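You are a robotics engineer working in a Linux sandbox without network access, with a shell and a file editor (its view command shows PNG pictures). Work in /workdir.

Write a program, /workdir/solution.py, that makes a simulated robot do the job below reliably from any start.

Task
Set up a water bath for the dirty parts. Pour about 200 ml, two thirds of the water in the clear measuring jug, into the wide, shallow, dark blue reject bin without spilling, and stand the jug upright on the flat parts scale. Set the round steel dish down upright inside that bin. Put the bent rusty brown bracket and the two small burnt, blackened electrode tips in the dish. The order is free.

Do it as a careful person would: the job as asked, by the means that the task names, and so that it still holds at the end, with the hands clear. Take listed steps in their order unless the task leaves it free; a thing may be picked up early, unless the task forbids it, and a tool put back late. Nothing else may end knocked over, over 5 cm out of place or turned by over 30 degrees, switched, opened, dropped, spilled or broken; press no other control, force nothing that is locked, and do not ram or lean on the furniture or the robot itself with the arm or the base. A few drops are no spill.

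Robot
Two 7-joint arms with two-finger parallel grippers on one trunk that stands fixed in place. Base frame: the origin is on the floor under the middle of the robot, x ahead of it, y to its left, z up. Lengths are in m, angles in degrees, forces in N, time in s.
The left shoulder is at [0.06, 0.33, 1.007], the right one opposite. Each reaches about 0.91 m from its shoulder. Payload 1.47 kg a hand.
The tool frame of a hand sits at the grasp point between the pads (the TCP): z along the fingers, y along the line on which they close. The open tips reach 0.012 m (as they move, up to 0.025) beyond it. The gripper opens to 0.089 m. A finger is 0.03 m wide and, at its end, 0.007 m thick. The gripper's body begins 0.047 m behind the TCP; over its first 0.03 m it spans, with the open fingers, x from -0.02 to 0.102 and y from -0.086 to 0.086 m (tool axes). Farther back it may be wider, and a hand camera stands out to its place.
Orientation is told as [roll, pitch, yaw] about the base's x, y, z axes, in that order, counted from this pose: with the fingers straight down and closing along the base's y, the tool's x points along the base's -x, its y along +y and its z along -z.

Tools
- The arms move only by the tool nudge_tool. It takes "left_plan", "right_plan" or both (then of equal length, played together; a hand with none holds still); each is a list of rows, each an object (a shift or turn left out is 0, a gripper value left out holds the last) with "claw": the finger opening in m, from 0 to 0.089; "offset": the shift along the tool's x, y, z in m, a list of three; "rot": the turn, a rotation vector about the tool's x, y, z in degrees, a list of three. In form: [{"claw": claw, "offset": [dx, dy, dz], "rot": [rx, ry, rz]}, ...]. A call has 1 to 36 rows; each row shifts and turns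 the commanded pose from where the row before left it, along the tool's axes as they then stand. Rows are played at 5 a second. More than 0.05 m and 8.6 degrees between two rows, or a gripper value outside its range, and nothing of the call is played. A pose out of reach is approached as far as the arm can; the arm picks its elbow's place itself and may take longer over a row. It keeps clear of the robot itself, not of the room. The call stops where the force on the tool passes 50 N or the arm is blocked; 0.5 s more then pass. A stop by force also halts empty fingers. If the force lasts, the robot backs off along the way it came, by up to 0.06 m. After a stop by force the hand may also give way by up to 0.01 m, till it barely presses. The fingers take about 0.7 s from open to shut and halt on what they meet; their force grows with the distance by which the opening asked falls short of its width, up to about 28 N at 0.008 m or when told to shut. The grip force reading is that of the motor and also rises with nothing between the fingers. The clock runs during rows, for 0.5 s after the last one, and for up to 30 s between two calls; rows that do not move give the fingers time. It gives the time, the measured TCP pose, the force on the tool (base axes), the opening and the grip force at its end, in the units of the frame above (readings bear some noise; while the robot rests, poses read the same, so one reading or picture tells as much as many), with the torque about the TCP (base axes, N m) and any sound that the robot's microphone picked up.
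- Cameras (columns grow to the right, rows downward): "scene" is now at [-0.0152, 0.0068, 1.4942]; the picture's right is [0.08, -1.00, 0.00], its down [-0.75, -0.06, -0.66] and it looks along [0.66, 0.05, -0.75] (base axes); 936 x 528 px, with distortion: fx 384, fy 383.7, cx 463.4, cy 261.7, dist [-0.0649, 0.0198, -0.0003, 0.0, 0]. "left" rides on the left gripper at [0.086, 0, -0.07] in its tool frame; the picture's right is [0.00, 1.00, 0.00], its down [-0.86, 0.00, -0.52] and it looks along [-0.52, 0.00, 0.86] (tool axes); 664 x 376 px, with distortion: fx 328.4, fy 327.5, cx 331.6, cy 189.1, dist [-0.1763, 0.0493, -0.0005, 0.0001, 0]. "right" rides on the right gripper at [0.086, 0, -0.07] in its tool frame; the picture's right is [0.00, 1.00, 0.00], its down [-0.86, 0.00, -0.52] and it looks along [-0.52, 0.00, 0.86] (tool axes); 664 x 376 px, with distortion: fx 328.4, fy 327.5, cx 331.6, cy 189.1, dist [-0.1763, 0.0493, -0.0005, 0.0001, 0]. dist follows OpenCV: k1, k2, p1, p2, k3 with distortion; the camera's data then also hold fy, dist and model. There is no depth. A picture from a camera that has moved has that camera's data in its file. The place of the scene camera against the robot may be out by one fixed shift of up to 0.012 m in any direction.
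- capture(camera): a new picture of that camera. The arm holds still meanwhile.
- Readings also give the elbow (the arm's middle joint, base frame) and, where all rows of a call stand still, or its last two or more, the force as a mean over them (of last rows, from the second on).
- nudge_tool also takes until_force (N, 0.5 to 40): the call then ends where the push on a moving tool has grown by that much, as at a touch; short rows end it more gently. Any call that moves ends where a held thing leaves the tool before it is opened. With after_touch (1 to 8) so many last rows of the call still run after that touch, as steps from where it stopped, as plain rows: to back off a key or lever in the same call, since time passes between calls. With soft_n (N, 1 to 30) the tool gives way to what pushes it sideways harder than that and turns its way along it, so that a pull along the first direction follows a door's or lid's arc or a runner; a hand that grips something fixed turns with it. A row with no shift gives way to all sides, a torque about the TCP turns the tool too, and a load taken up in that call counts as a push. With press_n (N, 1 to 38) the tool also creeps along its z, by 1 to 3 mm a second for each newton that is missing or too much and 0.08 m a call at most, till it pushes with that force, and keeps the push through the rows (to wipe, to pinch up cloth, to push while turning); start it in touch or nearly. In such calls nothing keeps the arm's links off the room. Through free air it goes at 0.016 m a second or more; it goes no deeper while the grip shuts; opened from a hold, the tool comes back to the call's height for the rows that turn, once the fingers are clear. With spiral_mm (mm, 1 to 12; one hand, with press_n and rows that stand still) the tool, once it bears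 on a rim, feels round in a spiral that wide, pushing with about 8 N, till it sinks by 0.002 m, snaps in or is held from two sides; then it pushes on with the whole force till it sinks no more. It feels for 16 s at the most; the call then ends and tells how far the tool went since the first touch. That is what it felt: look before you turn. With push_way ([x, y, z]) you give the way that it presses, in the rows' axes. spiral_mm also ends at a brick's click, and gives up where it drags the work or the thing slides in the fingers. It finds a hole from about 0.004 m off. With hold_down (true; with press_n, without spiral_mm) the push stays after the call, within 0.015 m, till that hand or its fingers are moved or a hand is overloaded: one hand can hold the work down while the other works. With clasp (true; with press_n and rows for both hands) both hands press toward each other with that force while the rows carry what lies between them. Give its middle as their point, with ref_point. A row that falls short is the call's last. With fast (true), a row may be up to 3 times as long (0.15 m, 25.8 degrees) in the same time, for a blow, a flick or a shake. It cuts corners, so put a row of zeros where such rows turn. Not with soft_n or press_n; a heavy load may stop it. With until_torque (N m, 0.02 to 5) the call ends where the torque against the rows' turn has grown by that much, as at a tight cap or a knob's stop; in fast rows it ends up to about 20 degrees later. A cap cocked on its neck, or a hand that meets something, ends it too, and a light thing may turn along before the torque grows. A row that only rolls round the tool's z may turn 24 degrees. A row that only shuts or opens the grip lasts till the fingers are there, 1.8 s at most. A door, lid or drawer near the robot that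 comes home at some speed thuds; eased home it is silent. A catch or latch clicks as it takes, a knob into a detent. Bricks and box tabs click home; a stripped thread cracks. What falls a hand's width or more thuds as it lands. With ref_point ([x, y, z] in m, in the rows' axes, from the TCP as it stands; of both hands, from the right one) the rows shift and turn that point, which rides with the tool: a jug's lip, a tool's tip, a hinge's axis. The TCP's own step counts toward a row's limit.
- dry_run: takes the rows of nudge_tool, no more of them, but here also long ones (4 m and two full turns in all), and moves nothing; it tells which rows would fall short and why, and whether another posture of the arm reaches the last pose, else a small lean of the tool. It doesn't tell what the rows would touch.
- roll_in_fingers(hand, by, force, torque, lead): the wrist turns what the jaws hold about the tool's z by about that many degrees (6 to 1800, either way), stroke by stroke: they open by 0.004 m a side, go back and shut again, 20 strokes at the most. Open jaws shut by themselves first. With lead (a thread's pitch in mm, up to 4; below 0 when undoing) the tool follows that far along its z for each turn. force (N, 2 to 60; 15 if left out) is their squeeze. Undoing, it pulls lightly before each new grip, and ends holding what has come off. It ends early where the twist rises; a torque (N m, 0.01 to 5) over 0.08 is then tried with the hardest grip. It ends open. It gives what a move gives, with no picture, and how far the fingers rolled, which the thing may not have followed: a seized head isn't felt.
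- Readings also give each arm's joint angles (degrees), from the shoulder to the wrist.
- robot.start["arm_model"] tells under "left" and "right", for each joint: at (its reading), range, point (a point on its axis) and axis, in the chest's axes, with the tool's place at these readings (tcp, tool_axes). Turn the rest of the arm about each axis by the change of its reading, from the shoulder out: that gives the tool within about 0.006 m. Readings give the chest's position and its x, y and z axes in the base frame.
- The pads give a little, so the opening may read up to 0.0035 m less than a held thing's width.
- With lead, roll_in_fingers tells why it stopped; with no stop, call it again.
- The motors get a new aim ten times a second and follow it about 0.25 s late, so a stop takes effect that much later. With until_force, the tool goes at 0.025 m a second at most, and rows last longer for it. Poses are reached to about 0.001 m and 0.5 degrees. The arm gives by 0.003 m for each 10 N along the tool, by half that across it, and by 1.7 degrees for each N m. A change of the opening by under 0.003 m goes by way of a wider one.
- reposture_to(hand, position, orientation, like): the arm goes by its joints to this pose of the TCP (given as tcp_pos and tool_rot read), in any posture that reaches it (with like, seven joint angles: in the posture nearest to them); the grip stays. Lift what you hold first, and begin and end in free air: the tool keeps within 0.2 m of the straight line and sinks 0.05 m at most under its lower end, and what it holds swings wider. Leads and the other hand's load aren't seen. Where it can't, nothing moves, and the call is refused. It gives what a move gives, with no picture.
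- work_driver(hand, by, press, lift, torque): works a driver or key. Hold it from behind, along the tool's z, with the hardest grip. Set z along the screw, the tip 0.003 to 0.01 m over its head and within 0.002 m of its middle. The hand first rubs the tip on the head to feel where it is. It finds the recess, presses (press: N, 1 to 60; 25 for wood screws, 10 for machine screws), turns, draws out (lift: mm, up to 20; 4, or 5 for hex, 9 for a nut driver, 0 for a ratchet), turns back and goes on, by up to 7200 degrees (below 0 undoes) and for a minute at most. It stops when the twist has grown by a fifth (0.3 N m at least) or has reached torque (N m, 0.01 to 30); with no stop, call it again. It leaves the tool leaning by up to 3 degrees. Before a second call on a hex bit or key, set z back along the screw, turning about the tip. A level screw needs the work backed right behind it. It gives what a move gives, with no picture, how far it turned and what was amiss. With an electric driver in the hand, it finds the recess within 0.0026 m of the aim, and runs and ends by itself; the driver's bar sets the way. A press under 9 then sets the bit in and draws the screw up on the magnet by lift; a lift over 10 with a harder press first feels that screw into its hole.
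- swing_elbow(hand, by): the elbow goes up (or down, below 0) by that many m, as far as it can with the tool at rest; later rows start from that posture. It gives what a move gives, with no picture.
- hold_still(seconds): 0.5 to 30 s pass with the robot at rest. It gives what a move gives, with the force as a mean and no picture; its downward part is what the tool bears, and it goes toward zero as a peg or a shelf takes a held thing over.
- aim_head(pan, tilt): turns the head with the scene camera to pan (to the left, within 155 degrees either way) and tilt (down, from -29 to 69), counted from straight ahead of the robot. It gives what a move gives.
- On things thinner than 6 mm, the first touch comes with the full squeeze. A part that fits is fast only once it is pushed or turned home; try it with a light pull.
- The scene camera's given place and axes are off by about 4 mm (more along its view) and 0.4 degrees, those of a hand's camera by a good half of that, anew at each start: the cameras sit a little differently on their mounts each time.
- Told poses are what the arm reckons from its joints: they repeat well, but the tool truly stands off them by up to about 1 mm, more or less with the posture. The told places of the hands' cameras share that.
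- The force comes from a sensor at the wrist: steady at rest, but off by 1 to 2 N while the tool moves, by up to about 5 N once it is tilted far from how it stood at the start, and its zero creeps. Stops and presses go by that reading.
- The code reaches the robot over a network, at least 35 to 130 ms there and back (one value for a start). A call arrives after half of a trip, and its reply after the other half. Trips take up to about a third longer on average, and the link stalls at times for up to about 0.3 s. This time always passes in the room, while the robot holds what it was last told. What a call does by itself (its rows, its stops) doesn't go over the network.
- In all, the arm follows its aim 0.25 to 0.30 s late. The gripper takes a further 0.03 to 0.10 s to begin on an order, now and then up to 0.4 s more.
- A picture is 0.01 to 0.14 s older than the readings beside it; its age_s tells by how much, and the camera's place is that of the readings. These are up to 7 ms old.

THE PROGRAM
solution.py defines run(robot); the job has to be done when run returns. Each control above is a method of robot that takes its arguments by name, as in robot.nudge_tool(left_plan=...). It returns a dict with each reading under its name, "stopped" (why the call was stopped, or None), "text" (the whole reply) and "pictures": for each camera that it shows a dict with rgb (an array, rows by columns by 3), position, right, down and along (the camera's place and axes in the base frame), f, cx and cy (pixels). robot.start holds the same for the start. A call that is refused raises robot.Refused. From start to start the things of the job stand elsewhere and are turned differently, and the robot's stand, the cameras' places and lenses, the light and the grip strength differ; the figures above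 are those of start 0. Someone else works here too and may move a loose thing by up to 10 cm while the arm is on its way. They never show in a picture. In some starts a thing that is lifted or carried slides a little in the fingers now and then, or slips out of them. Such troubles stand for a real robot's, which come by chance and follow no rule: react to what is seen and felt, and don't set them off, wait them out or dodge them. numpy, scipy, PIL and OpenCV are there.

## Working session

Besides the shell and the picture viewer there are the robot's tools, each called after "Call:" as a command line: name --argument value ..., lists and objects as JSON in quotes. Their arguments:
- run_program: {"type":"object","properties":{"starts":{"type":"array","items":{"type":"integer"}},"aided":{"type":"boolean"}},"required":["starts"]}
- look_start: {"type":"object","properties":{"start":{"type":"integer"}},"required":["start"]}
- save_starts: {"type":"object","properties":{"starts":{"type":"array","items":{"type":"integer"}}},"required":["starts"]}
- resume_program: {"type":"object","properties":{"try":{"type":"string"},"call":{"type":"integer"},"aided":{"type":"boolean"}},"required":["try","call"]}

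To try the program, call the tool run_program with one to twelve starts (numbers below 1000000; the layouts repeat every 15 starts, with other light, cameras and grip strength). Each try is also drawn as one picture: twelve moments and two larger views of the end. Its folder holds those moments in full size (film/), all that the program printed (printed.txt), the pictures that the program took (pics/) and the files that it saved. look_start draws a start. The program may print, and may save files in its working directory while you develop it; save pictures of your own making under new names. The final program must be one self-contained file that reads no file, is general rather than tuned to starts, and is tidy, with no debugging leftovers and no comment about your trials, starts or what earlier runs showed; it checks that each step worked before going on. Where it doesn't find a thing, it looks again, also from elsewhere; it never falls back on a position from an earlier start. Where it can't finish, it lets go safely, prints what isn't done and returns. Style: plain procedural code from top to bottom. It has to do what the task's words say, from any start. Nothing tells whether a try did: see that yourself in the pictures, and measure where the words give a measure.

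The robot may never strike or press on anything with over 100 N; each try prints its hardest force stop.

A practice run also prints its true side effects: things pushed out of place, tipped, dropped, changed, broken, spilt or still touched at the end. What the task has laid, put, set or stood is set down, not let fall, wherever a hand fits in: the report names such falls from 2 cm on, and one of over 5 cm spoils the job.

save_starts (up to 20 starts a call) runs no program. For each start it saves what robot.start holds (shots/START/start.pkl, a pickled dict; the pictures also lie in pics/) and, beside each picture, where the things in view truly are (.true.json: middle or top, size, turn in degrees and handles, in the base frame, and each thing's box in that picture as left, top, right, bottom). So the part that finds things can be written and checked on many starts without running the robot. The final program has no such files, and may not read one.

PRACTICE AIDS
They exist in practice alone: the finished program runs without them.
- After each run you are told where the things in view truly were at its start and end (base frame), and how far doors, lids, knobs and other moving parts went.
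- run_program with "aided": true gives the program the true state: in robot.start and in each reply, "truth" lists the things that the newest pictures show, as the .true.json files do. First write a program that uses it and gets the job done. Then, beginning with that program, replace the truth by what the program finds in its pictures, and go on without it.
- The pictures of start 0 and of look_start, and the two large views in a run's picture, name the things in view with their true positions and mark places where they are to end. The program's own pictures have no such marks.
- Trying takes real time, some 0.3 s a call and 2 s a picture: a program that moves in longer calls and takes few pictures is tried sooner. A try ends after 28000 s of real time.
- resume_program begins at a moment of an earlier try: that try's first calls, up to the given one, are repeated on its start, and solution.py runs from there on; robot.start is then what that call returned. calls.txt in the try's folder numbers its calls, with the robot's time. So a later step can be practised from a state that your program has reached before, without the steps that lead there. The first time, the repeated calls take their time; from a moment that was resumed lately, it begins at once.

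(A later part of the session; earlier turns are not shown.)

```bash
cd /workdir/dev; cat p1_arm.py
```

```text
# ---------------------------------------------------------------- the arms

def tool_pose(bot, hand):
    pose = shift(*bot.now[hand + "_tcp_pos"])
    pose[:3, :3] = Rotation.from_euler("xyz", bot.now[hand + "_tool_rot"], degrees=True).as_matrix()
    return pose @ turn("y", 180)


def joints(bot, hand):
    return np.array(bot.now[hand + "_joint angles"], float)


def finger_gap(bot, hand):
    return bot.now[hand + "_finger_gap"]


def arm_of(start, hand):
    arm = SimpleNamespace(**{name: np.array(value, float) for name, value in start["arm_model"][hand].items()})
    arm.point += start["chest position"]
    arm.tcp += start["chest position"]
    arm.shoulder = arm.point[0]
    return arm


def forward(arm, angles):
    """The tool's pose, the joints' places and the joints' axes at these joint angles."""
    rotation, offset = np.eye(3), np.zeros(3)
    points, axes = np.empty((7, 3)), np.empty((7, 3))
    for k, change in enumerate(np.radians(angles - arm.at)):
        points[k], axes[k] = rotation @ arm.point[k] + offset, rotation @ arm.axis[k]
        rotation = rotation @ cv2.Rodrigues(arm.axis[k] * change)[0]
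        offset = points[k] - rotation @ arm.point[k]
    pose = shift(*(rotation @ arm.tcp + offset))
    pose[:3, :3] = rotation @ arm.tool_axes.T
    return pose, points, axes


def backbone(arm, angles):
    """The corners of the arm's middle line, from the shoulder to the gripper's body."""
    pose, points, axes = forward(arm, angles)
    upper, lower = (points[k] + axes[k] * (axes[k] @ (points[3] - points[k])) for k in (2, 4))
    return np.array([points[0], upper, points[3], lower, points[5], points[6], apply(pose, [0, 0, -0.15])])


def plain_posture(arm, pose):
    """A first guess at the joint angles for a pose: elbow up and the arm in an upright plane."""
    angles = np.array([arm.axis[0, 2] * bearing(apply(pose, [0, 0, -0.25]) - arm.shoulder), 0, 0, 90, 0, 90, 0])
    guess, _, axes = forward(arm, angles)
    rest = guess[:3, :3].T @ pose[:3, :3]
    roll = bearing([rest[0, 0] + rest[1, 1], rest[1, 0] - rest[0, 1]])
    angles[6] = np.clip(roll * np.sign(axes[6] @ guess[:3, 2]), -165, 165)
    return angles


def inverse(arm, pose, angles=None):
    """Joint angles near the given ones that reach the pose, or None."""
    angles = plain_posture(arm, pose) if angles is None else angles
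    for _ in range(25):
        now, points, axes = forward(arm, angles)
        error = np.r_[pose[:3, 3] - now[:3, 3], 0.3 * cv2.Rodrigues(pose[:3, :3] @ now[:3, :3].T)[0].ravel()]
        if np.linalg.norm(error) < 0.001:
            return angles
        jacobian = np.vstack([np.cross(axes, now[:3, 3] - points).T, 0.3 * axes.T])
        step = np.degrees(jacobian.T @ np.linalg.solve(jacobian @ jacobian.T + 3e-4 * np.eye(6), error))
        angles = np.clip(angles + step * min(1, 25 / np.abs(step).max()), arm.range[:, 0] + 3, arm.range[:, 1] - 3)
        angles[3] = max(angles[3], 28)
    return None


def strain(arm, angles):
    """Grows as the arm nears a joint's limit, full stretch, a full fold or a straight wrist."""
    margin = np.minimum(angles - arm.range[:, 0], arm.range[:, 1] - angles)
    excess = np.r_[(30 - margin) / 20, (58 - angles[3]) / 16, (angles[3] - 145) / 12, (25 - angles[5]) / 25,
                   (np.abs(angles[[2, 4]]) - (45, 100)) / 40]
    return float(np.sum(np.maximum(excess, 0) ** 2))


def stretch(arm, pose):
    """A quick measure of how far the arm has to stretch for a pose; it is 4 at its full length."""
    to_shoulder = arm.shoulder - apply(pose, [0, 0, -0.247])
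    along = to_shoulder @ pose[:3, 2]
    across = np.sqrt(to_shoulder @ to_shoulder - along ** 2)
    return (max(0, np.hypot(along, across - 0.076) - 0.6) / 0.024) ** 2


def follow(bot, hand, poses, angles=None):
    """Runs through poses in thought. Gives the last joint angles and the worst strain on the way."""
    arm, worst = bot.arms[hand], 0.0
    for pose in poses:
        angles = inverse(arm, pose, angles)
        if angles is None:
            return None, np.inf
        forearm = np.linspace(*backbone(arm, angles)[3:5], 8)
        worst = max(worst, strain(arm, angles) + max(0, 0.08 - clearance(obstacles(bot), forearm)) * 150)
    return angles, worst


def move(bot, hand, poses, speed=0.2, spin=40, gap=None, touch=None):
    """Takes the tool through the poses. Gives False if a touch or anything else stopped it."""
    now, rows = tool_pose(bot, hand), []
    for pose in poses:
        way, rotation = pose[:3, 3] - now[:3, 3], turn_between(now, pose)
        count = int(5 * max(np.linalg.norm(way) / speed, np.linalg.norm(rotation) / spin)) + 1
        for k in range(count):
            axes = now[:3, :3] @ cv2.Rodrigues(np.radians(rotation) * k / count)[0]
            rows.append({"offset": (axes.T @ way / count).tolist(), "rot": (rotation / count).tolist()})
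        now = pose
    if gap is not None:
        rows[0]["claw"] = gap
    guard = {"until_force": touch} if touch else {}
    for first in range(0, len(rows), 36):
        bot.now = bot.robot.nudge_tool(**{hand + "_plan": rows[first:first + 36]}, **guard)
        if bot.now["stopped"]:
            poses = poses[:np.argmin([unlike(pose, tool_pose(bot, hand)) for pose in poses])]
            break
    if bot.load:
        bot.load.trail += poses
    return not bot.now["stopped"]


def move_freely(bot, hand, poses, **options):
    """A move that has to arrive without meeting anything."""
    if not move(bot, hand, poses, **options):
        raise Trouble(f"the {hand} hand was {bot.now['stopped']}")
    if unlike(tool_pose(bot, hand), poses[-1]) > 0.015:
        raise Trouble(f"the {hand} hand fell short of its aim")


def set_fingers(bot, hand, gap):
    bot.now = bot.robot.nudge_tool(**{hand + "_plan": [{"claw": gap}]})


def lifted(bot, hand, pose, height):
    """The pose raised straight up at first, then also drawn in so that it stays within reach."""
    out = pose[:2, 3] - bot.arms[hand].shoulder[:2]
    distance = np.linalg.norm(out)
    pull = max(0, height - 0.07) * np.clip((distance - 0.5) * 4, 0, 0.8)
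    return shift(*(-out / distance * pull), height) @ pose


def rise(bot, hand):
    now = tool_pose(bot, hand)
    height = TRAVEL_HEIGHT - now[2, 3]
    if height > 0.01:
        move(bot, hand, [lifted(bot, hand, now, min(0.06, height / 2)), lifted(bot, hand, now, height)])


def swing(bot, hand, pose, angles, halvings=2):
    """Takes the arm by its joints to a pose in free air; a way that is refused is gone in halves."""
    orientation = Rotation.from_matrix((pose @ turn("y", 180))[:3, :3]).as_euler("xyz", degrees=True)
    try:
        bot.now = bot.robot.reposture_to(hand=hand, position=pose[:3, 3].tolist(),
                                         orientation=orientation.tolist(), like=angles.tolist())
    except bot.robot.Refused as refusal:
        middle = (joints(bot, hand) + angles) / 2
        halfway = forward(bot.arms[hand], middle)[0]
        if not halvings or halfway[2, 3] < TRAVEL_HEIGHT - 0.06:
            raise Trouble(f"the {hand} arm finds no way ({refusal})")
        swing(bot, hand, halfway, middle, halvings - 1)
        swing(bot, hand, pose, angles, halvings - 1)


def travel(bot, hand, pose, gap=None):
    """Takes the empty hand to a pose from above, with the arm in its plain posture."""
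    rise(bot, hand)
    height = max(0, TRAVEL_HEIGHT - pose[2, 3])
    top = lifted(bot, hand, pose, height)
    angles = inverse(bot.arms[hand], top)
    if angles is None:
        raise Trouble(f"the {hand} arm does not reach there")
    swing(bot, hand, top, angles)
    move_freely(bot, hand, [lifted(bot, hand, pose, min(0.06, height / 2)), pose], speed=0.15, gap=gap)


def park(bot, hand):
    """Folds the arm away to its own side, out of the head camera's view of the bench."""
    shoulder = bot.arms[hand].shoulder
    facing = 95 * np.sign(shoulder[1])
    pose = standing((*(shoulder[:2] + 0.3 * heading(facing)), facing), 0.4) @ pointing(0)
    if np.linalg.norm(tool_pose(bot, hand)[:3, 3] - pose[:3, 3]) > 0.03:
        travel(bot, hand, pose, OPEN)


def take_hand(bot, *places):
    """Picks the hand that is nearest to all these places and parks the other one."""
    near, far = sorted(HANDS, key=lambda hand: max(apart(place, bot.arms[hand].shoulder) for place in places))
    park(bot, far)
    return near


# ---------------------------------------------------------------- room for the hand

def finger_reach(gap):
    """How far the finger tips stand out beyond the TCP at this opening."""
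    return np.sqrt(0.055 ** 2 - ((gap - 0.018) / 2) ** 2) - 0.0296


def finger_points(gap):
    """Points of one finger, in the tool frame."""
    tip, half = finger_reach(gap), gap / 2
    return np.vstack([block((-0.015, 0.015), (half, half + 0.007), (tip - 0.012, tip), 0.0075),
                      block((-0.015, 0.015), (half, half + 0.012), (tip - 0.04, tip - 0.019), 0.012),
                      block((-0.015, 0.015), (half, half + 0.022), (tip - 0.058, tip - 0.046), 0.015),
                      block((-0.015, 0.015), (half + 0.02, half + 0.042), (tip - 0.1, tip - 0.072), 0.015)])


def hand_points(gap):
    """Points of both fingers, the gripper's body and its camera, in the tool frame."""
    return np.vstack([finger_points(gap), finger_points(gap) * (1, -1, 1),
                      block((-0.02, 0.02), (-0.04, 0.04), (-0.05, -0.05), 0.014),
                      block((-0.038, 0.038), (-0.05, 0.05), (-0.13, -0.08), 0.025),
                      block((0.066, 0.102), (-0.018, 0.018), (-0.085, -0.05), 0.018)])


def part_points(kind):
    length, width, height = PART_SIZE[kind]
    if kind == "tip":
        return np.vstack([ring(width / 2, 0, 8), ring(width / 2, height, 8), [(0, 0, 0), (0, 0, height / 2)]])
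    return np.vstack([block((-length / 2, length / 2), (-width / 2, width / 2), (0, 0), 0.011),
                      block((-BRACKET_HAT / 2, BRACKET_HAT / 2), (-width / 2, width / 2), (height, height), 0.011)])


def obstacles(bot, *but):
    """The known things, without the named ones and without what the hand carries."""
    carried = [bot.load.name] if bot.load else []
    return [thing for name, thing in bot.things.items() if name not in (*but, *carried) and thing.on not in carried]


def clearance(things, points):
    """The least distance from a set of points (or from each set) to the things; below zero inside one."""
    least = np.ones(points.shape[:-2])
    for thing in things:
        x, y, z = np.moveaxis(apply(np.linalg.inv(standing(thing.place, thing.height)), points), -1, 0)
        if thing.kind == "bin":
            beyond = np.maximum(np.abs(x) - BIN_BASE[0], np.abs(y) - BIN_BASE[1])
            distance = np.maximum(np.abs(beyond - 0.013) - 0.013, z - BIN_HEIGHT)
        elif thing.kind == "dish":
            wall = DISH_FOOT + (DISH_RIM - DISH_FOOT) * np.minimum(z / DISH_HEIGHT, 1)
            distance = np.maximum(np.abs(np.hypot(x, y) - wall) - 0.001, z - DISH_HEIGHT)
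        elif thing.kind == "jug":
            handle = np.maximum(np.abs(x - 0.075) - 0.028, np.abs(y) - 0.012)
            distance = np.maximum(np.minimum(np.hypot(x, y) - JUG_RIM, handle), z - JUG_HEIGHT)
        elif thing.kind == "scale":
            distance = np.max([np.abs(x) - SCALE_HALF[0], np.abs(y) - SCALE_HALF[1], z - SCALE_HEIGHT], 0)
        elif thing.kind == "tip":
            distance = np.maximum(np.hypot(x, y) - PART_SIZE["tip"][0] / 2, z - PART_SIZE["tip"][2])
        else:
            length, width, height = PART_SIZE["bracket"]
            top = np.where(np.abs(x) < BRACKET_HAT / 2 + 0.003, height, 0.007)
            distance = np.max([np.abs(x) - length / 2, np.abs(y) - width / 2, z - top], 0)
        least = np.minimum(least, distance.min(-1))
    return least


def crowding(room, wanted):
    """The cost of having less room than wanted; it is 3 where no room is left."""
    return 3 * np.maximum(0, 1 - room / wanted) ** 2


def cheapest(options, finish, most=80):
    """Picks from options (cost, ...) the one that is cheapest once finish has added its dearer costs."""
    least, best = 20, None
    for cost, *option in sorted(options, key=lambda option: option[0])[:most]:
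        if cost >= least - 0.05:
            break
        extra, result = finish(*option)
        if cost + extra < least:
            least, best = cost + extra, result
    return (np.inf, None) if best is None else (least, best)


def chosen(plan, aim):
    if plan[1] is None:
        raise Trouble(f"there is no way to {aim}")
    return plan[1]
```

```bash
cd /workdir/dev; cat p2_see.py
```

```text
# ---------------------------------------------------------------- pictures

def project(view, points):
    """The pixels of points, and how many pixels a metre makes there (NaN behind the camera)."""
    local = ((points - view.position) @ view.axes).astype(np.float32)
    depth = np.where(local[..., 2:] > 0.02, local[..., 2:], np.nan)
    flat = local[..., :2] / depth
    square = np.minimum(flat[..., :1] ** 2 + flat[..., 1:] ** 2, 4)
    return flat * (1 + square * (view.lens[0] + square * view.lens[1])) * view.focal + view.centre, view.focal[0] / depth


def sample(image, pixels):
    """The image's values at rows of pixels; NaN outside it."""
    return cv2.remap(image, np.nan_to_num(pixels, nan=-9), None, cv2.INTER_LINEAR, borderValue=np.nan)


def robot_mask(bot, view, shape):
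    """The pixels that the arms and the fingers cover."""
    mask, ball = np.zeros(shape, np.uint8), np.vstack([ring(np.sqrt(1 - z * z), z, 12) for z in np.linspace(-1, 1, 7)])
    for hand in HANDS:
        tool, corners = tool_pose(bot, hand), backbone(bot.arms[hand], joints(bot, hand))
        bodies = [np.vstack([a + 0.055 * ball, b + 0.055 * ball]) for a, b in zip(corners, corners[1:])]
        finger = finger_points(finger_gap(bot, hand))
        for body in bodies + [apply(tool, finger), apply(tool, finger * (1, -1, 1))]:
            pixels = project(view, body)[0]
            pixels = np.clip(pixels[np.isfinite(pixels[:, 0])], -9000, 9000).astype(np.int32)
            if len(pixels):
                cv2.fillConvexPoly(mask, cv2.convexHull(pixels), 1)
    return cv2.dilate(mask, np.ones((9, 9), np.uint8)) > 0


def develop(bot, camera, picture):
    """Turns a picture into maps of its lightness and its tints, all measured against the bench's."""
    view = SimpleNamespace(position=np.array(picture["position"]), lens=np.float32(picture["dist"]), found={},
                           axes=np.column_stack([picture["right"], picture["down"], picture["along"]]),
                           focal=np.float32([picture["f"], picture["fy"]]), centre=np.float32([picture["cx"], picture["cy"]]))
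    rgb = cv2.GaussianBlur(np.float32(picture["rgb"]), (0, 0), 0.7)
    logs = np.log(rgb + 8)
    light, tint = logs.mean(2), logs[..., [0, 2]] - logs[..., [1]]
    view.hidden = robot_mask(bot, view, light.shape)
    plain = (np.abs(tint).max(2) < 0.25) & (rgb.max(2) < 240) & ~view.hidden
    plain &= light >= np.percentile(light[plain], 40)
    bot.casts[camera].append(np.median(tint[plain], 0))
    tint = (tint - np.median(bot.casts[camera], 0)) * np.clip((252 - rgb.max(2, keepdims=True)) / 12, 0, 1)
    view.light, view.red, view.blue = light - np.median(light[plain]), tint[..., 0], tint[..., 1]
    bench = (np.abs(view.red) < 0.04) & (np.abs(view.blue - 0.015) < 0.04) & (view.light > -0.7) & ~view.hidden
    view.bench = np.float32(cv2.erode(cv2.medianBlur(np.uint8(bench), 5), np.ones((7, 7), np.uint8)))
    return view


def look(bot, camera):
    bot.views.append(develop(bot, camera, bot.robot.capture(camera=camera)["pictures"][camera]))
    return bot.views[-1]


def clutter(bot, points):
    """The cost of low points that no picture shows to be free, with bare bench behind them."""
    unsure = points[points[:, 2] < BENCH + 0.2]
    for view in bot.views[::-1]:
        if len(unsure):
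            unsure = unsure[~(sample(view.bench, project(view, unsure[None])[0])[0] > 0.5)]
    return 4 * np.sqrt(len(unsure) / len(points))


# ---------------------------------------------------------------- finding things

CUES = {
    "light": lambda view: view.light / 0.06,
    "dark": lambda view: -view.light / 0.35,
    "blue": lambda view: np.clip(view.blue - view.red, 0.08, 0.3) / 0.1,
    "rust": lambda view: np.clip(view.red - np.abs(view.blue + 0.6 * view.red) - 0.14, -0.07, 0.12) / 0.07,
    "copper": lambda view: np.clip(view.red, 0.04, 0.25) / 0.05,
    "steel": lambda view: np.clip(-view.blue, -0.01, 0.04) / 0.025,
    "water": lambda view: np.clip(-view.red - np.abs(view.blue - 0.01) / 2, 0.005, 0.06) / 0.025,
    "display": lambda view: np.clip(-np.maximum(view.red, view.blue), 0.015, 0.06) / 0.02,
    "plastic": lambda view: -view.red / 0.012,
    "print": lambda view: view.red / 0.015,
    "bare": lambda view: 3 * view.bench - 1,
}


def path(corners, step):
    """Points along a polyline."""
    corners = np.array(corners, float)
    pieces = [np.linspace(a, b, int(np.ceil(np.linalg.norm(b - a) / step)), endpoint=False)
              for a, b in zip(corners, corners[1:])]
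    return np.vstack(pieces + [corners[-1:]])


def oblong(half_x, half_y, height, step, middle=0.0):
    return path([(middle + x * half_x, y * half_y, height) for x, y in ((1, -1), (1, 1), (-1, 1), (-1, -1), (1, -1))], step)


def circle(radius, height, count=36):
    return ring(radius, height, count)[np.r_[:count, 0]]


def graduation(height):
    radius = JUG_FOOT + (JUG_RIM - JUG_FOOT) * height / JUG_HEIGHT
    return np.array([(*(radius * heading(angle)), height) for angle in np.linspace(-112, -76, 9)])


def shape(step, yaws, least, *lines):
    """A thing's looks: the steps of its search, the least scores that count (from afar, close up) and its lines.

    A line is (weight, style, cue, points). The style tells what the cue does there: an "edge" changes
    across the line, a "step" falls from the inside of a loop outwards, a "fill" is high on the line,
    and a number stands for a ridge of that width."""
    return SimpleNamespace(step=step, yaws=np.array(yaws, float), least=least, lines=lines)


def jug_shape(millilitres):
    level = 0.003 + millilitres / 8300
    return shape(0.012, [0], (0.3, 0.33),
                 (2, "step", "water", circle(0.05 + level / 20, level)), (1, "step", "water", circle(0.048, 0.003)),
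                 (1, "edge", "light", circle(0.05 + level / 20, level)), (1, "step", "plastic", circle(0.061, 0.142)))


SHAPES = {
    "bin": shape(0.024, range(0, 180, 12), (0.42, 0.45),
                 (2, "step", "blue", oblong(0.176, 0.116, 0.094, 0.02)),
                 (1, "edge", "light", oblong(0.162, 0.102, BIN_HEIGHT, 0.025)),
                 (1, "edge", "light", oblong(*BIN_BASE, BIN_FLOOR, 0.025))),
    "scale": shape(0.016, range(0, 360, 12), (0.5, 0.38),
                   (2, "edge", "light", oblong(0.109, 0.084, SCALE_HEIGHT, 0.025)),
                   (1, "step", "steel", oblong(0.109, 0.084, SCALE_HEIGHT, 0.04)),
                   (1, "step", "display", oblong(0.012, 0.029, SCALE_HEIGHT, 0.015, 0.087))),
    "dish": shape(0.008, [0], (0.48, 0.44),
                  (2, "edge", "light", circle(DISH_RIM, DISH_HEIGHT)), (1, "step", "steel", circle(0.075, DISH_HEIGHT)),
                  (1, "edge", "light", circle(0.0625, 0.009))),
    "bracket": shape(0.01, range(0, 180, 20), (0.15, 0.38),
                     (2, "step", "rust", oblong(0.045, 0.022, 0.002, 0.012)),
                     (1, "step", "rust", oblong(BRACKET_HAT / 2, 0.022, 0.022, 0.016)),
                     (1, "fill", "rust", oblong(0.034, 0.011, 0.012, 0.012))),
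    "tip": shape(0.004, [0], (0.42, 0.34),
                 (2, "step", "dark", circle(0.009, 0.018, 12)), (1, "edge", "light", circle(0.009, 0.018, 12)),
                 (1, "step", "dark", circle(0.008, 0.001, 12)), (1, "step", "copper", circle(0.008, 0.001, 12)),
                 (2, "fill", "bare", circle(0.032, 0.009, 16))),
}
LAID_TIP = shape(0.003, [0], (0.45, 0.45),
                 (1, "step", "dark", circle(0.009, 0.018, 16)), (2, "edge", "light", circle(0.009, 0.018, 16)))
HANDLE = shape(0, range(0, 360, 4), (0.2, 0.2),
               (2, 0.034, "plastic", path([(0.066, 0, 0.13), (0.092, 0, 0.118), (0.095, 0, 0.035)], 0.006)),
               *[(0.5, 0.012, "print", graduation(height)) for height in (0.0645, 0.093, 0.119)])


def line_response(image, style, pixels, scale, blur):
    """How well the image shows each piece of a line, from -1 to 1; NaN where it is out of sight."""
    middle, along = (pixels[:, 1:] + pixels[:, :-1]) / 2, pixels[:, 1:] - pixels[:, :-1]
    if style == "fill":
        return np.tanh(sample(image, middle))
    width = blur if isinstance(style, str) else style / 2
    along *= np.maximum(scale[:, 1:] * width, 1.5) / (np.hypot(along[..., :1], along[..., 1:]) + 1e-6)
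    outward = along[..., ::-1] * np.float32([-1, 1])
    inner, outer = sample(image, middle - outward), sample(image, middle + outward)
    if style == "step":
        return np.tanh(inner - outer)
    if style == "edge":
        across, lengthwise = (inner - outer) ** 2, (sample(image, middle + along) - sample(image, middle - along)) ** 2
        return (across - lengthwise) / (across + lengthwise + 1)
    centre = sample(image, middle)
    return np.tanh(np.maximum(0, centre - np.maximum(inner, outer)))


def match(views, looks, poses, blur):
    """How well the pictures show a thing at each of these poses, give or take blur."""
    total, seen = np.zeros((2, len(poses)))
    for view, (weight, style, cue, points) in product(views, looks.lines):
        distance = np.median(np.linalg.norm(poses[:, :3, 3] - view.position, axis=1))
        image = cv2.GaussianBlur(np.float32(CUES[cue](view)), (0, 0), max(0.5, blur * view.focal[0] / distance / 2))
        image[view.hidden] = np.nan
        for first in range(0, len(poses), 10000):
            some = slice(first, first + 10000)
            placed = points @ poses[some, :3, :3].transpose(0, 2, 1) + poses[some, None, :3, 3]
            response = line_response(image, style, *project(view, placed), blur)
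            total[some] += weight * np.nan_to_num(response).mean(1)
            seen[some] += weight * np.isfinite(response).mean(1)
    whole = len(views) * sum(line[0] for line in looks.lines)
    return total / (0.6 * seen + 0.4 * whole)


def standing_all(places, height):
    poses = np.tile(shift(z=BENCH + height), (len(places), 1, 1))
    poses[:, :2, 3], poses[:, :2, 0], poses[:, :2, 1] = places[:, :2], heading(places[:, 2]).T, heading(places[:, 2] + 90).T
    return poses


def search(views, looks, spots, height=0.0, count=4):
    """Tries a thing on all spots and refines the best fits. Gives them as (score, place), best first."""
    places = np.column_stack([np.repeat(spots, len(looks.yaws), 0), np.tile(looks.yaws, len(spots))])
    scores, starts = match(views, looks, standing_all(places, height), 0.7 * looks.step), []
    for _ in range(count):
        starts.append(places[scores.argmax()])
        scores[np.hypot(*(places - starts[-1])[:, :2].T) < 3 * looks.step] = -1
    places, step = np.array(starts), looks.step
    turns = np.linspace(-1, 1, 5) * np.diff(looks.yaws[:2]) / step if len(looks.yaws) > 1 else [0]
    nudges = np.array(list(product(np.linspace(-1, 1, 5), np.linspace(-1, 1, 5), turns)))
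    while step > 0.0012:
        trials = places[:, None] + nudges * step
        step /= 2
        scores = match(views, looks, standing_all(trials.reshape(-1, 3), height), max(step, 0.002)).reshape(count, -1)
        places = trials[range(count), scores.argmax(1)]
    return sorted(zip(scores.max(1), places), key=lambda fit: -fit[0])


def spots_around(centre, radius, step):
    spots = block((-radius, radius), (-radius, radius), (0, 0), step)[:, :2]
    return spots[np.hypot(*spots.T) <= radius] + centre[:2]


def spots_in_view(bot, view, step):
    """The spots within the arms' reach that a picture takes in."""
    spots = spots_around(np.zeros(2), REACH + 0.4, step)
    reach = np.min([np.hypot(*(spots - arm.shoulder[:2]).T) for arm in bot.arms.values()], 0)
    pixels = project(view, np.insert(spots, 2, BENCH, 1))[0]
    inside = np.all((pixels > 0) & (pixels < view.light.shape[::-1]), 1)
    return spots[inside & (reach < REACH) & (reach > 0.25) & (spots[:, 0] > -0.2)]


def shows_copper(view, place, height):
    pixels = project(view, apply(standing(place, height), np.vstack([ring(0.008, 0.003, 12), ring(0.003, 0.009, 3)]))[None])[0]
    red, blue = sample(view.red, pixels), sample(view.blue, pixels)
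    return np.any((red > 0.1) & (blue > -1.2 * red))


def read_display(view, scale):
    """The three digits that the scale shows, as a number; None if they cannot be made out."""
    def sharpened(image, blur):
        return cv2.GaussianBlur(image, (0, 0), blur) - cv2.GaussianBlur(image, (0, 0), 4)

    x, y = np.mgrid[0.073:0.101:0.0005, -0.032:0.032:0.0005]
    pixels = project(view, apply(standing(scale.place), np.dstack([x, y, np.full_like(x, SCALE_HEIGHT)])))[0]
    display, fits = sharpened(np.nan_to_num(sample(np.float32(view.light + view.red), pixels)), 0.5), []
    for digit in "0123456789":
        glyph = Image.new("L", (66, 74), 255)
        ImageDraw.Draw(glyph).text((33, 37), digit, 0, ImageFont.load_default(38), anchor="mm", stroke_width=1)
        fits.append(cv2.matchTemplate(display, sharpened(np.float32(glyph), 2)[21:54, 22:44], cv2.TM_CCOEFF_NORMED))
    cells = np.array([np.array(fits)[:, :, left:left + 30].reshape(10, -1) for left in (0, 23, 46)])
    best = cells[:, :, cells.max(1).sum(0).argmax()]
    return int(best.argmax(1) @ (100, 10, 1)) if best[:2].max(1).min() > 0.62 else None
```

```bash
cd /workdir/dev; cat p3_find.py
```

```text
# ---------------------------------------------------------------- keeping track of things

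def support(bot, kind, place):
    """What a thing of this kind stands in or on at this place, and how high above the bench that is."""
    dish, tub, scale = (bot.things.get(name) for name in ("dish", "bin", "scale"))
    if dish and kind in PART_SIZE and apart(place, dish.place) < DISH_FOOT + 0.006:
        return "dish", dish.height + DISH_FLOOR
    for thing, half, height in (tub, BIN_BASE, BIN_FLOOR), (scale, SCALE_HALF, SCALE_HEIGHT):
        if thing and kind not in ("bin", "scale"):
            if np.all(np.abs((np.linalg.inv(standing(thing.place)) @ standing(place))[:2, 3]) < half):
                return thing.kind, height
    return "bench", 0.0


def note(bot, name, place):
    """Notes where a thing stands; what is in it or on it goes along."""
    thing = bot.things.setdefault(name, SimpleNamespace(kind=KINDS[name], place=place))
    change = standing(place) @ np.linalg.inv(standing(thing.place))
    thing.place = np.array(place)
    thing.on, thing.height = support(bot, thing.kind, place)
    for other, rider in bot.things.items():
        if rider.on == name:
            note(bot, other, place_of(change @ standing(rider.place)))


def looks_of(bot, kind, on="bench"):
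    if kind == "jug":
        return jug_shape(bot.water)
    return LAID_TIP if kind == "tip" and on == "dish" else SHAPES[kind]


def is_twin(bot, name, place, radius):
    """Whether the other thing of the same kind is known to be about there."""
    return any(other != name and thing.kind == KINDS[name] and apart(place, thing.place) < radius
               for other, thing in bot.things.items())


def refind(bot, name, views, radius=0.13, lenience=0.0):
    """Fits a known thing to the pictures within radius of its place. Gives whether it was seen."""
    thing = bot.things[name]
    for _ in range(2):
        looks, height = looks_of(bot, thing.kind, thing.on), thing.height
        fits = search(views, looks, spots_around(thing.place, radius, looks.step), height, 6)
        places = [place for score, place in fits if score > looks.least[1] - lenience
                  and apart(place, thing.place) < radius + 0.005 and not is_twin(bot, name, place, 0.012)]
        if looks is SHAPES["tip"] and radius > 0.04:
            places = [place for place in places if shows_copper(views[-1], place, height)
                      and support(bot, "tip", place)[0] != "dish"]
        if not places:
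            return False
        period = 360 if thing.kind == "scale" else 180
        turned = wrap(places[0][2] - thing.place[2], period) if len(looks.yaws) > 1 else 0
        note(bot, name, np.r_[places[0][:2], thing.place[2] + turned])
        if thing.height == height:
            break
    return True


def sightings(bot, name, views):
    """The places where the pictures seem to show the thing, picture by picture, as (score, place)."""
    kind, looks = KINDS[name], looks_of(bot, KINDS[name])
    for view in views:
        if kind not in view.found:
            spots = spots_in_view(bot, view, looks.step)
            view.found[kind] = [(score, place) for score, place in (search([view], looks, spots, 0, 10) if len(spots) else [])
                                if score > looks.least[0] and (kind != "tip" or shows_copper(view, place, 0))]
        yield from (fit for fit in view.found[kind] if not is_twin(bot, name, fit[1], 0.03))


def view_from(bot, hand, place, height, distance, slant, side=0):
    """Takes a picture of a point from this far, slanting from the upright and to one side if it can."""
    arm, body = bot.arms[hand], hand_points(OPEN)
    outward = bearing(np.asarray(place[:2]) - arm.shoulder[:2])
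    options = []
    for tilt, share in product(range(slant - 20, slant + 31, 5), (1, 0.5, 0) if side else (1,)):
        camera = standing((*place[:2], outward + side * share), height) @ pointing(tilt) @ shift(z=-distance)
        pose = camera @ turn("y", 31) @ shift(-0.086, 0, 0.07)
        options.append((abs(tilt - slant) / 20 + (1 - share) * abs(side) / 30 + stretch(arm, pose)
                        + crowding(clearance(obstacles(bot), apply(pose, body)), 0.04), pose))
    plan = cheapest(options, lambda pose: (follow(bot, hand, [pose])[1] + clutter(bot, apply(pose, body)), pose))
    travel(bot, hand, chosen(plan, "get a close view"), OPEN)
    return look(bot, hand)


def look_around(bot):
    """Pictures of the whole bench from the head, with the arms out of the way."""
    for hand in HANDS:
        park(bot, hand)
    for pan in (-25, 15, 50):
        bot.now = bot.robot.aim_head(pan=pan, tilt=42)
        yield look(bot, "scene")


def look_closer(bot):
    """Pictures of the bench from the hands, which also show what the arms and the bin hide from the head."""
    for hand, angle in (("left", 70), ("left", 35), ("left", 0), ("right", 0), ("right", -35), ("right", -70)):
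        spot = bot.arms[hand].shoulder[:2] + 0.6 * heading(angle)
        yield view_from(bot, take_hand(bot, spot), spot, 0, 0.45, 25)


def survey(bot):
    views = list(look_around(bot))
    for name in KINDS:
        fits = list(sightings(bot, name, views))
        if fits:
            note(bot, name, max(fits, key=lambda fit: fit[0])[1])


def locate(bot, name, *partners):
    """Gets a close look at a thing, searching for it if need be.

    It looks with the hand that is best placed for the thing and its partners, and gives that hand."""
    height, distance, slant = CLOSE_VIEW[KINDS[name]]
    known, tried = [(1, bot.things[name].place)] if name in bot.things else [], []
    for _, place in chain(known, sightings(bot, name, chain(bot.views[::-1], look_around(bot), look_closer(bot)))):
        if any(apart(place, other) < 0.03 for other in tried):
            continue
        tried.append(place)
        note(bot, name, place)
        for _ in range(3):
            place = bot.things[name].place
            hand = take_hand(bot, place, *(bot.things[other].place for other in partners if other in bot.things))
            if apart(place, bot.arms[hand].shoulder) > REACH + 0.1:
                break
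            if not refind(bot, name, [view_from(bot, hand, place, height, distance, slant)]):
                break
            if apart(place, bot.things[name].place) < 0.035:
                return hand
        del bot.things[name]
    raise Missing(f"the {name} is nowhere to be seen")


def find_handle(bot, hand):
    """Finds which way the jug faces, from its handle and its graduation, seen from several sides."""
    jug, views = bot.things["jug"], bot.views[-1:]
    for side in (45, -45, 80, -80):
        views.append(view_from(bot, hand, jug.place, *CLOSE_VIEW["jug"], side))
        before = jug.place
        if not refind(bot, "jug", views[-1:]) or apart(before, jug.place) > 0.015:
            raise Trouble("the jug is no longer where it was")
        refind(bot, "jug", views, 0.015)
        places = np.column_stack([np.tile(jug.place[:2], (len(HANDLE.yaws), 1)), HANDLE.yaws])
        scores = match(views, HANDLE, standing_all(places, jug.height), 0.003)
        rivals = scores[np.abs(wrap(HANDLE.yaws - HANDLE.yaws[scores.argmax()])) > 25]
        if len(views) > 2 and scores.max() > max(HANDLE.least[1], 1.4 * rivals.max()):
            return note(bot, "jug", places[scores.argmax()])
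    raise Trouble("the jug's handle cannot be made out")


def bin_has_moved(bot, hand):
    """Looks at the bin with the head, and past what the hand holds, and notes any new place."""
    before = bot.things["bin"].place
    bot.now = bot.robot.aim_head(pan=bearing(before), tilt=42)
    seen = refind(bot, "bin", [look(bot, "scene")], lenience=0.15)
    if apart(before, bot.things["bin"].place) < 0.03 and abs(before[2] - bot.things["bin"].place[2]) < 5:
        note(bot, "bin", before)
    if bot.load.name == "dish" or not seen:
        seen |= refind(bot, "bin", [look(bot, hand)], 0.03 if seen else 0.13, lenience=0.17)
    if not seen:
        raise Trouble("the bin is out of sight")
    return unlike(standing(before), standing(bot.things["bin"].place)) > 0.015


# ---------------------------------------------------------------- taking and setting down

def shunned(bot, pose):
    """The cost of a grip that is like one that has failed."""
    return 2 * sum(unlike(pose, miss) < 0.03 for miss in bot.misses)


def grasp(bot, hand, name, grip, opening, gaps, slide=0.0):
    """Takes a thing with the tool at grip (in the thing's frame), after a last look from just above it.

    The last stretch, slide, goes along the fingers; gaps are the bounds of the opening with a good hold."""
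    thing = bot.things[name]
    planned = thing.place
    travel(bot, hand, lifted(bot, hand, standing(planned, thing.height) @ grip, 0.065), opening)
    for _ in range(3):
        before = thing.place
        if not refind(bot, name, [look(bot, hand)], 0.03, 0.05) or unlike(standing(planned), standing(thing.place)) > 0.025:
            raise Trouble(f"the {name} is no longer where it was")
        if apart(before, thing.place) < 0.004:
            break
        bot.now = bot.robot.hold_still(seconds=1)
    pose = standing(thing.place, thing.height) @ grip
    entry = pose @ shift(z=-slide)
    move_freely(bot, hand, [shift(z=0.06 - slide) @ entry])
    move(bot, hand, [entry, pose], speed=0.025, touch=4)
    if unlike(tool_pose(bot, hand), pose) < 0.007:
        set_fingers(bot, hand, 0.0)
        if gaps[0] < finger_gap(bot, hand) < gaps[1]:
            grip = np.linalg.inv(standing(thing.place, thing.height)) @ tool_pose(bot, hand)
            bot.load = SimpleNamespace(name=name, hand=hand, grip=grip, opening=opening, slide=slide, trail=[pose])
            return
        set_fingers(bot, hand, opening)
    bot.misses.append(pose)
    move(bot, hand, [shift(z=0.06 - slide) @ entry], speed=0.06)
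    raise Trouble(f"the fingers got no hold of the {name}")


def held_pose(bot):
    return tool_pose(bot, bot.load.hand) @ np.linalg.inv(bot.load.grip)


def check_hold(bot):
    if finger_gap(bot, bot.load.hand) < 0.001:
        raise Trouble(f"the {bot.load.name} has slipped out of the fingers")


def release(bot):
    """Opens the fingers a little, notes where the thing now stands and draws the hand away."""
    load, hand = bot.load, bot.load.hand
    note(bot, load.name, place_of(held_pose(bot)))
    bot.load = None
    set_fingers(bot, hand, min(OPEN, finger_gap(bot, hand) + RELEASE[KINDS[load.name]]))
    back = tool_pose(bot, hand) @ shift(z=-load.slide)
    move(bot, hand, [back, shift(z=0.065) @ back], speed=0.06)


def set_down(bot, goal):
    """Lowers what is held until it touches down, which has to be about at the tool's pose goal, and lets go."""
    hand = bot.load.hand
    check_hold(bot)
    move_freely(bot, hand, [shift(z=tool_pose(bot, hand)[2, 3] - goal[2, 3]) @ goal], speed=0.1)
    mark = len(bot.load.trail)
    for _ in range(2):
        move(bot, hand, [shift(z=-0.008) @ goal], speed=0.025, touch=3)
        check_hold(bot)
        if tool_pose(bot, hand)[2, 3] - goal[2, 3] < 0.014:
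            return release(bot)
    del bot.load.trail[mark:]
    bot.misses.append(goal)
    raise Trouble(f"something is in the way under the {bot.load.name}")


def let_go(bot):
    """After trouble: takes what is still held back the way it came, and sets it down where it stood."""
    if not bot.load:
        return
    hand, (home, *trail) = bot.load.hand, bot.load.trail
    bot.now = bot.robot.hold_still(seconds=1)
    if finger_gap(bot, hand) > 0.001:
        way = [pose for pose in trail[::-1] if pose[2, 3] > home[2, 3] + 0.03]
        if not way or move(bot, hand, way + [shift(z=0.03) @ home], speed=0.1, spin=20):
            move(bot, hand, [shift(z=-0.008) @ home], speed=0.025, touch=3)
        elif finger_gap(bot, hand) > 0.001:
            move(bot, hand, [shift(z=-0.3) @ tool_pose(bot, hand)], speed=0.025, touch=3)
    release(bot)
```

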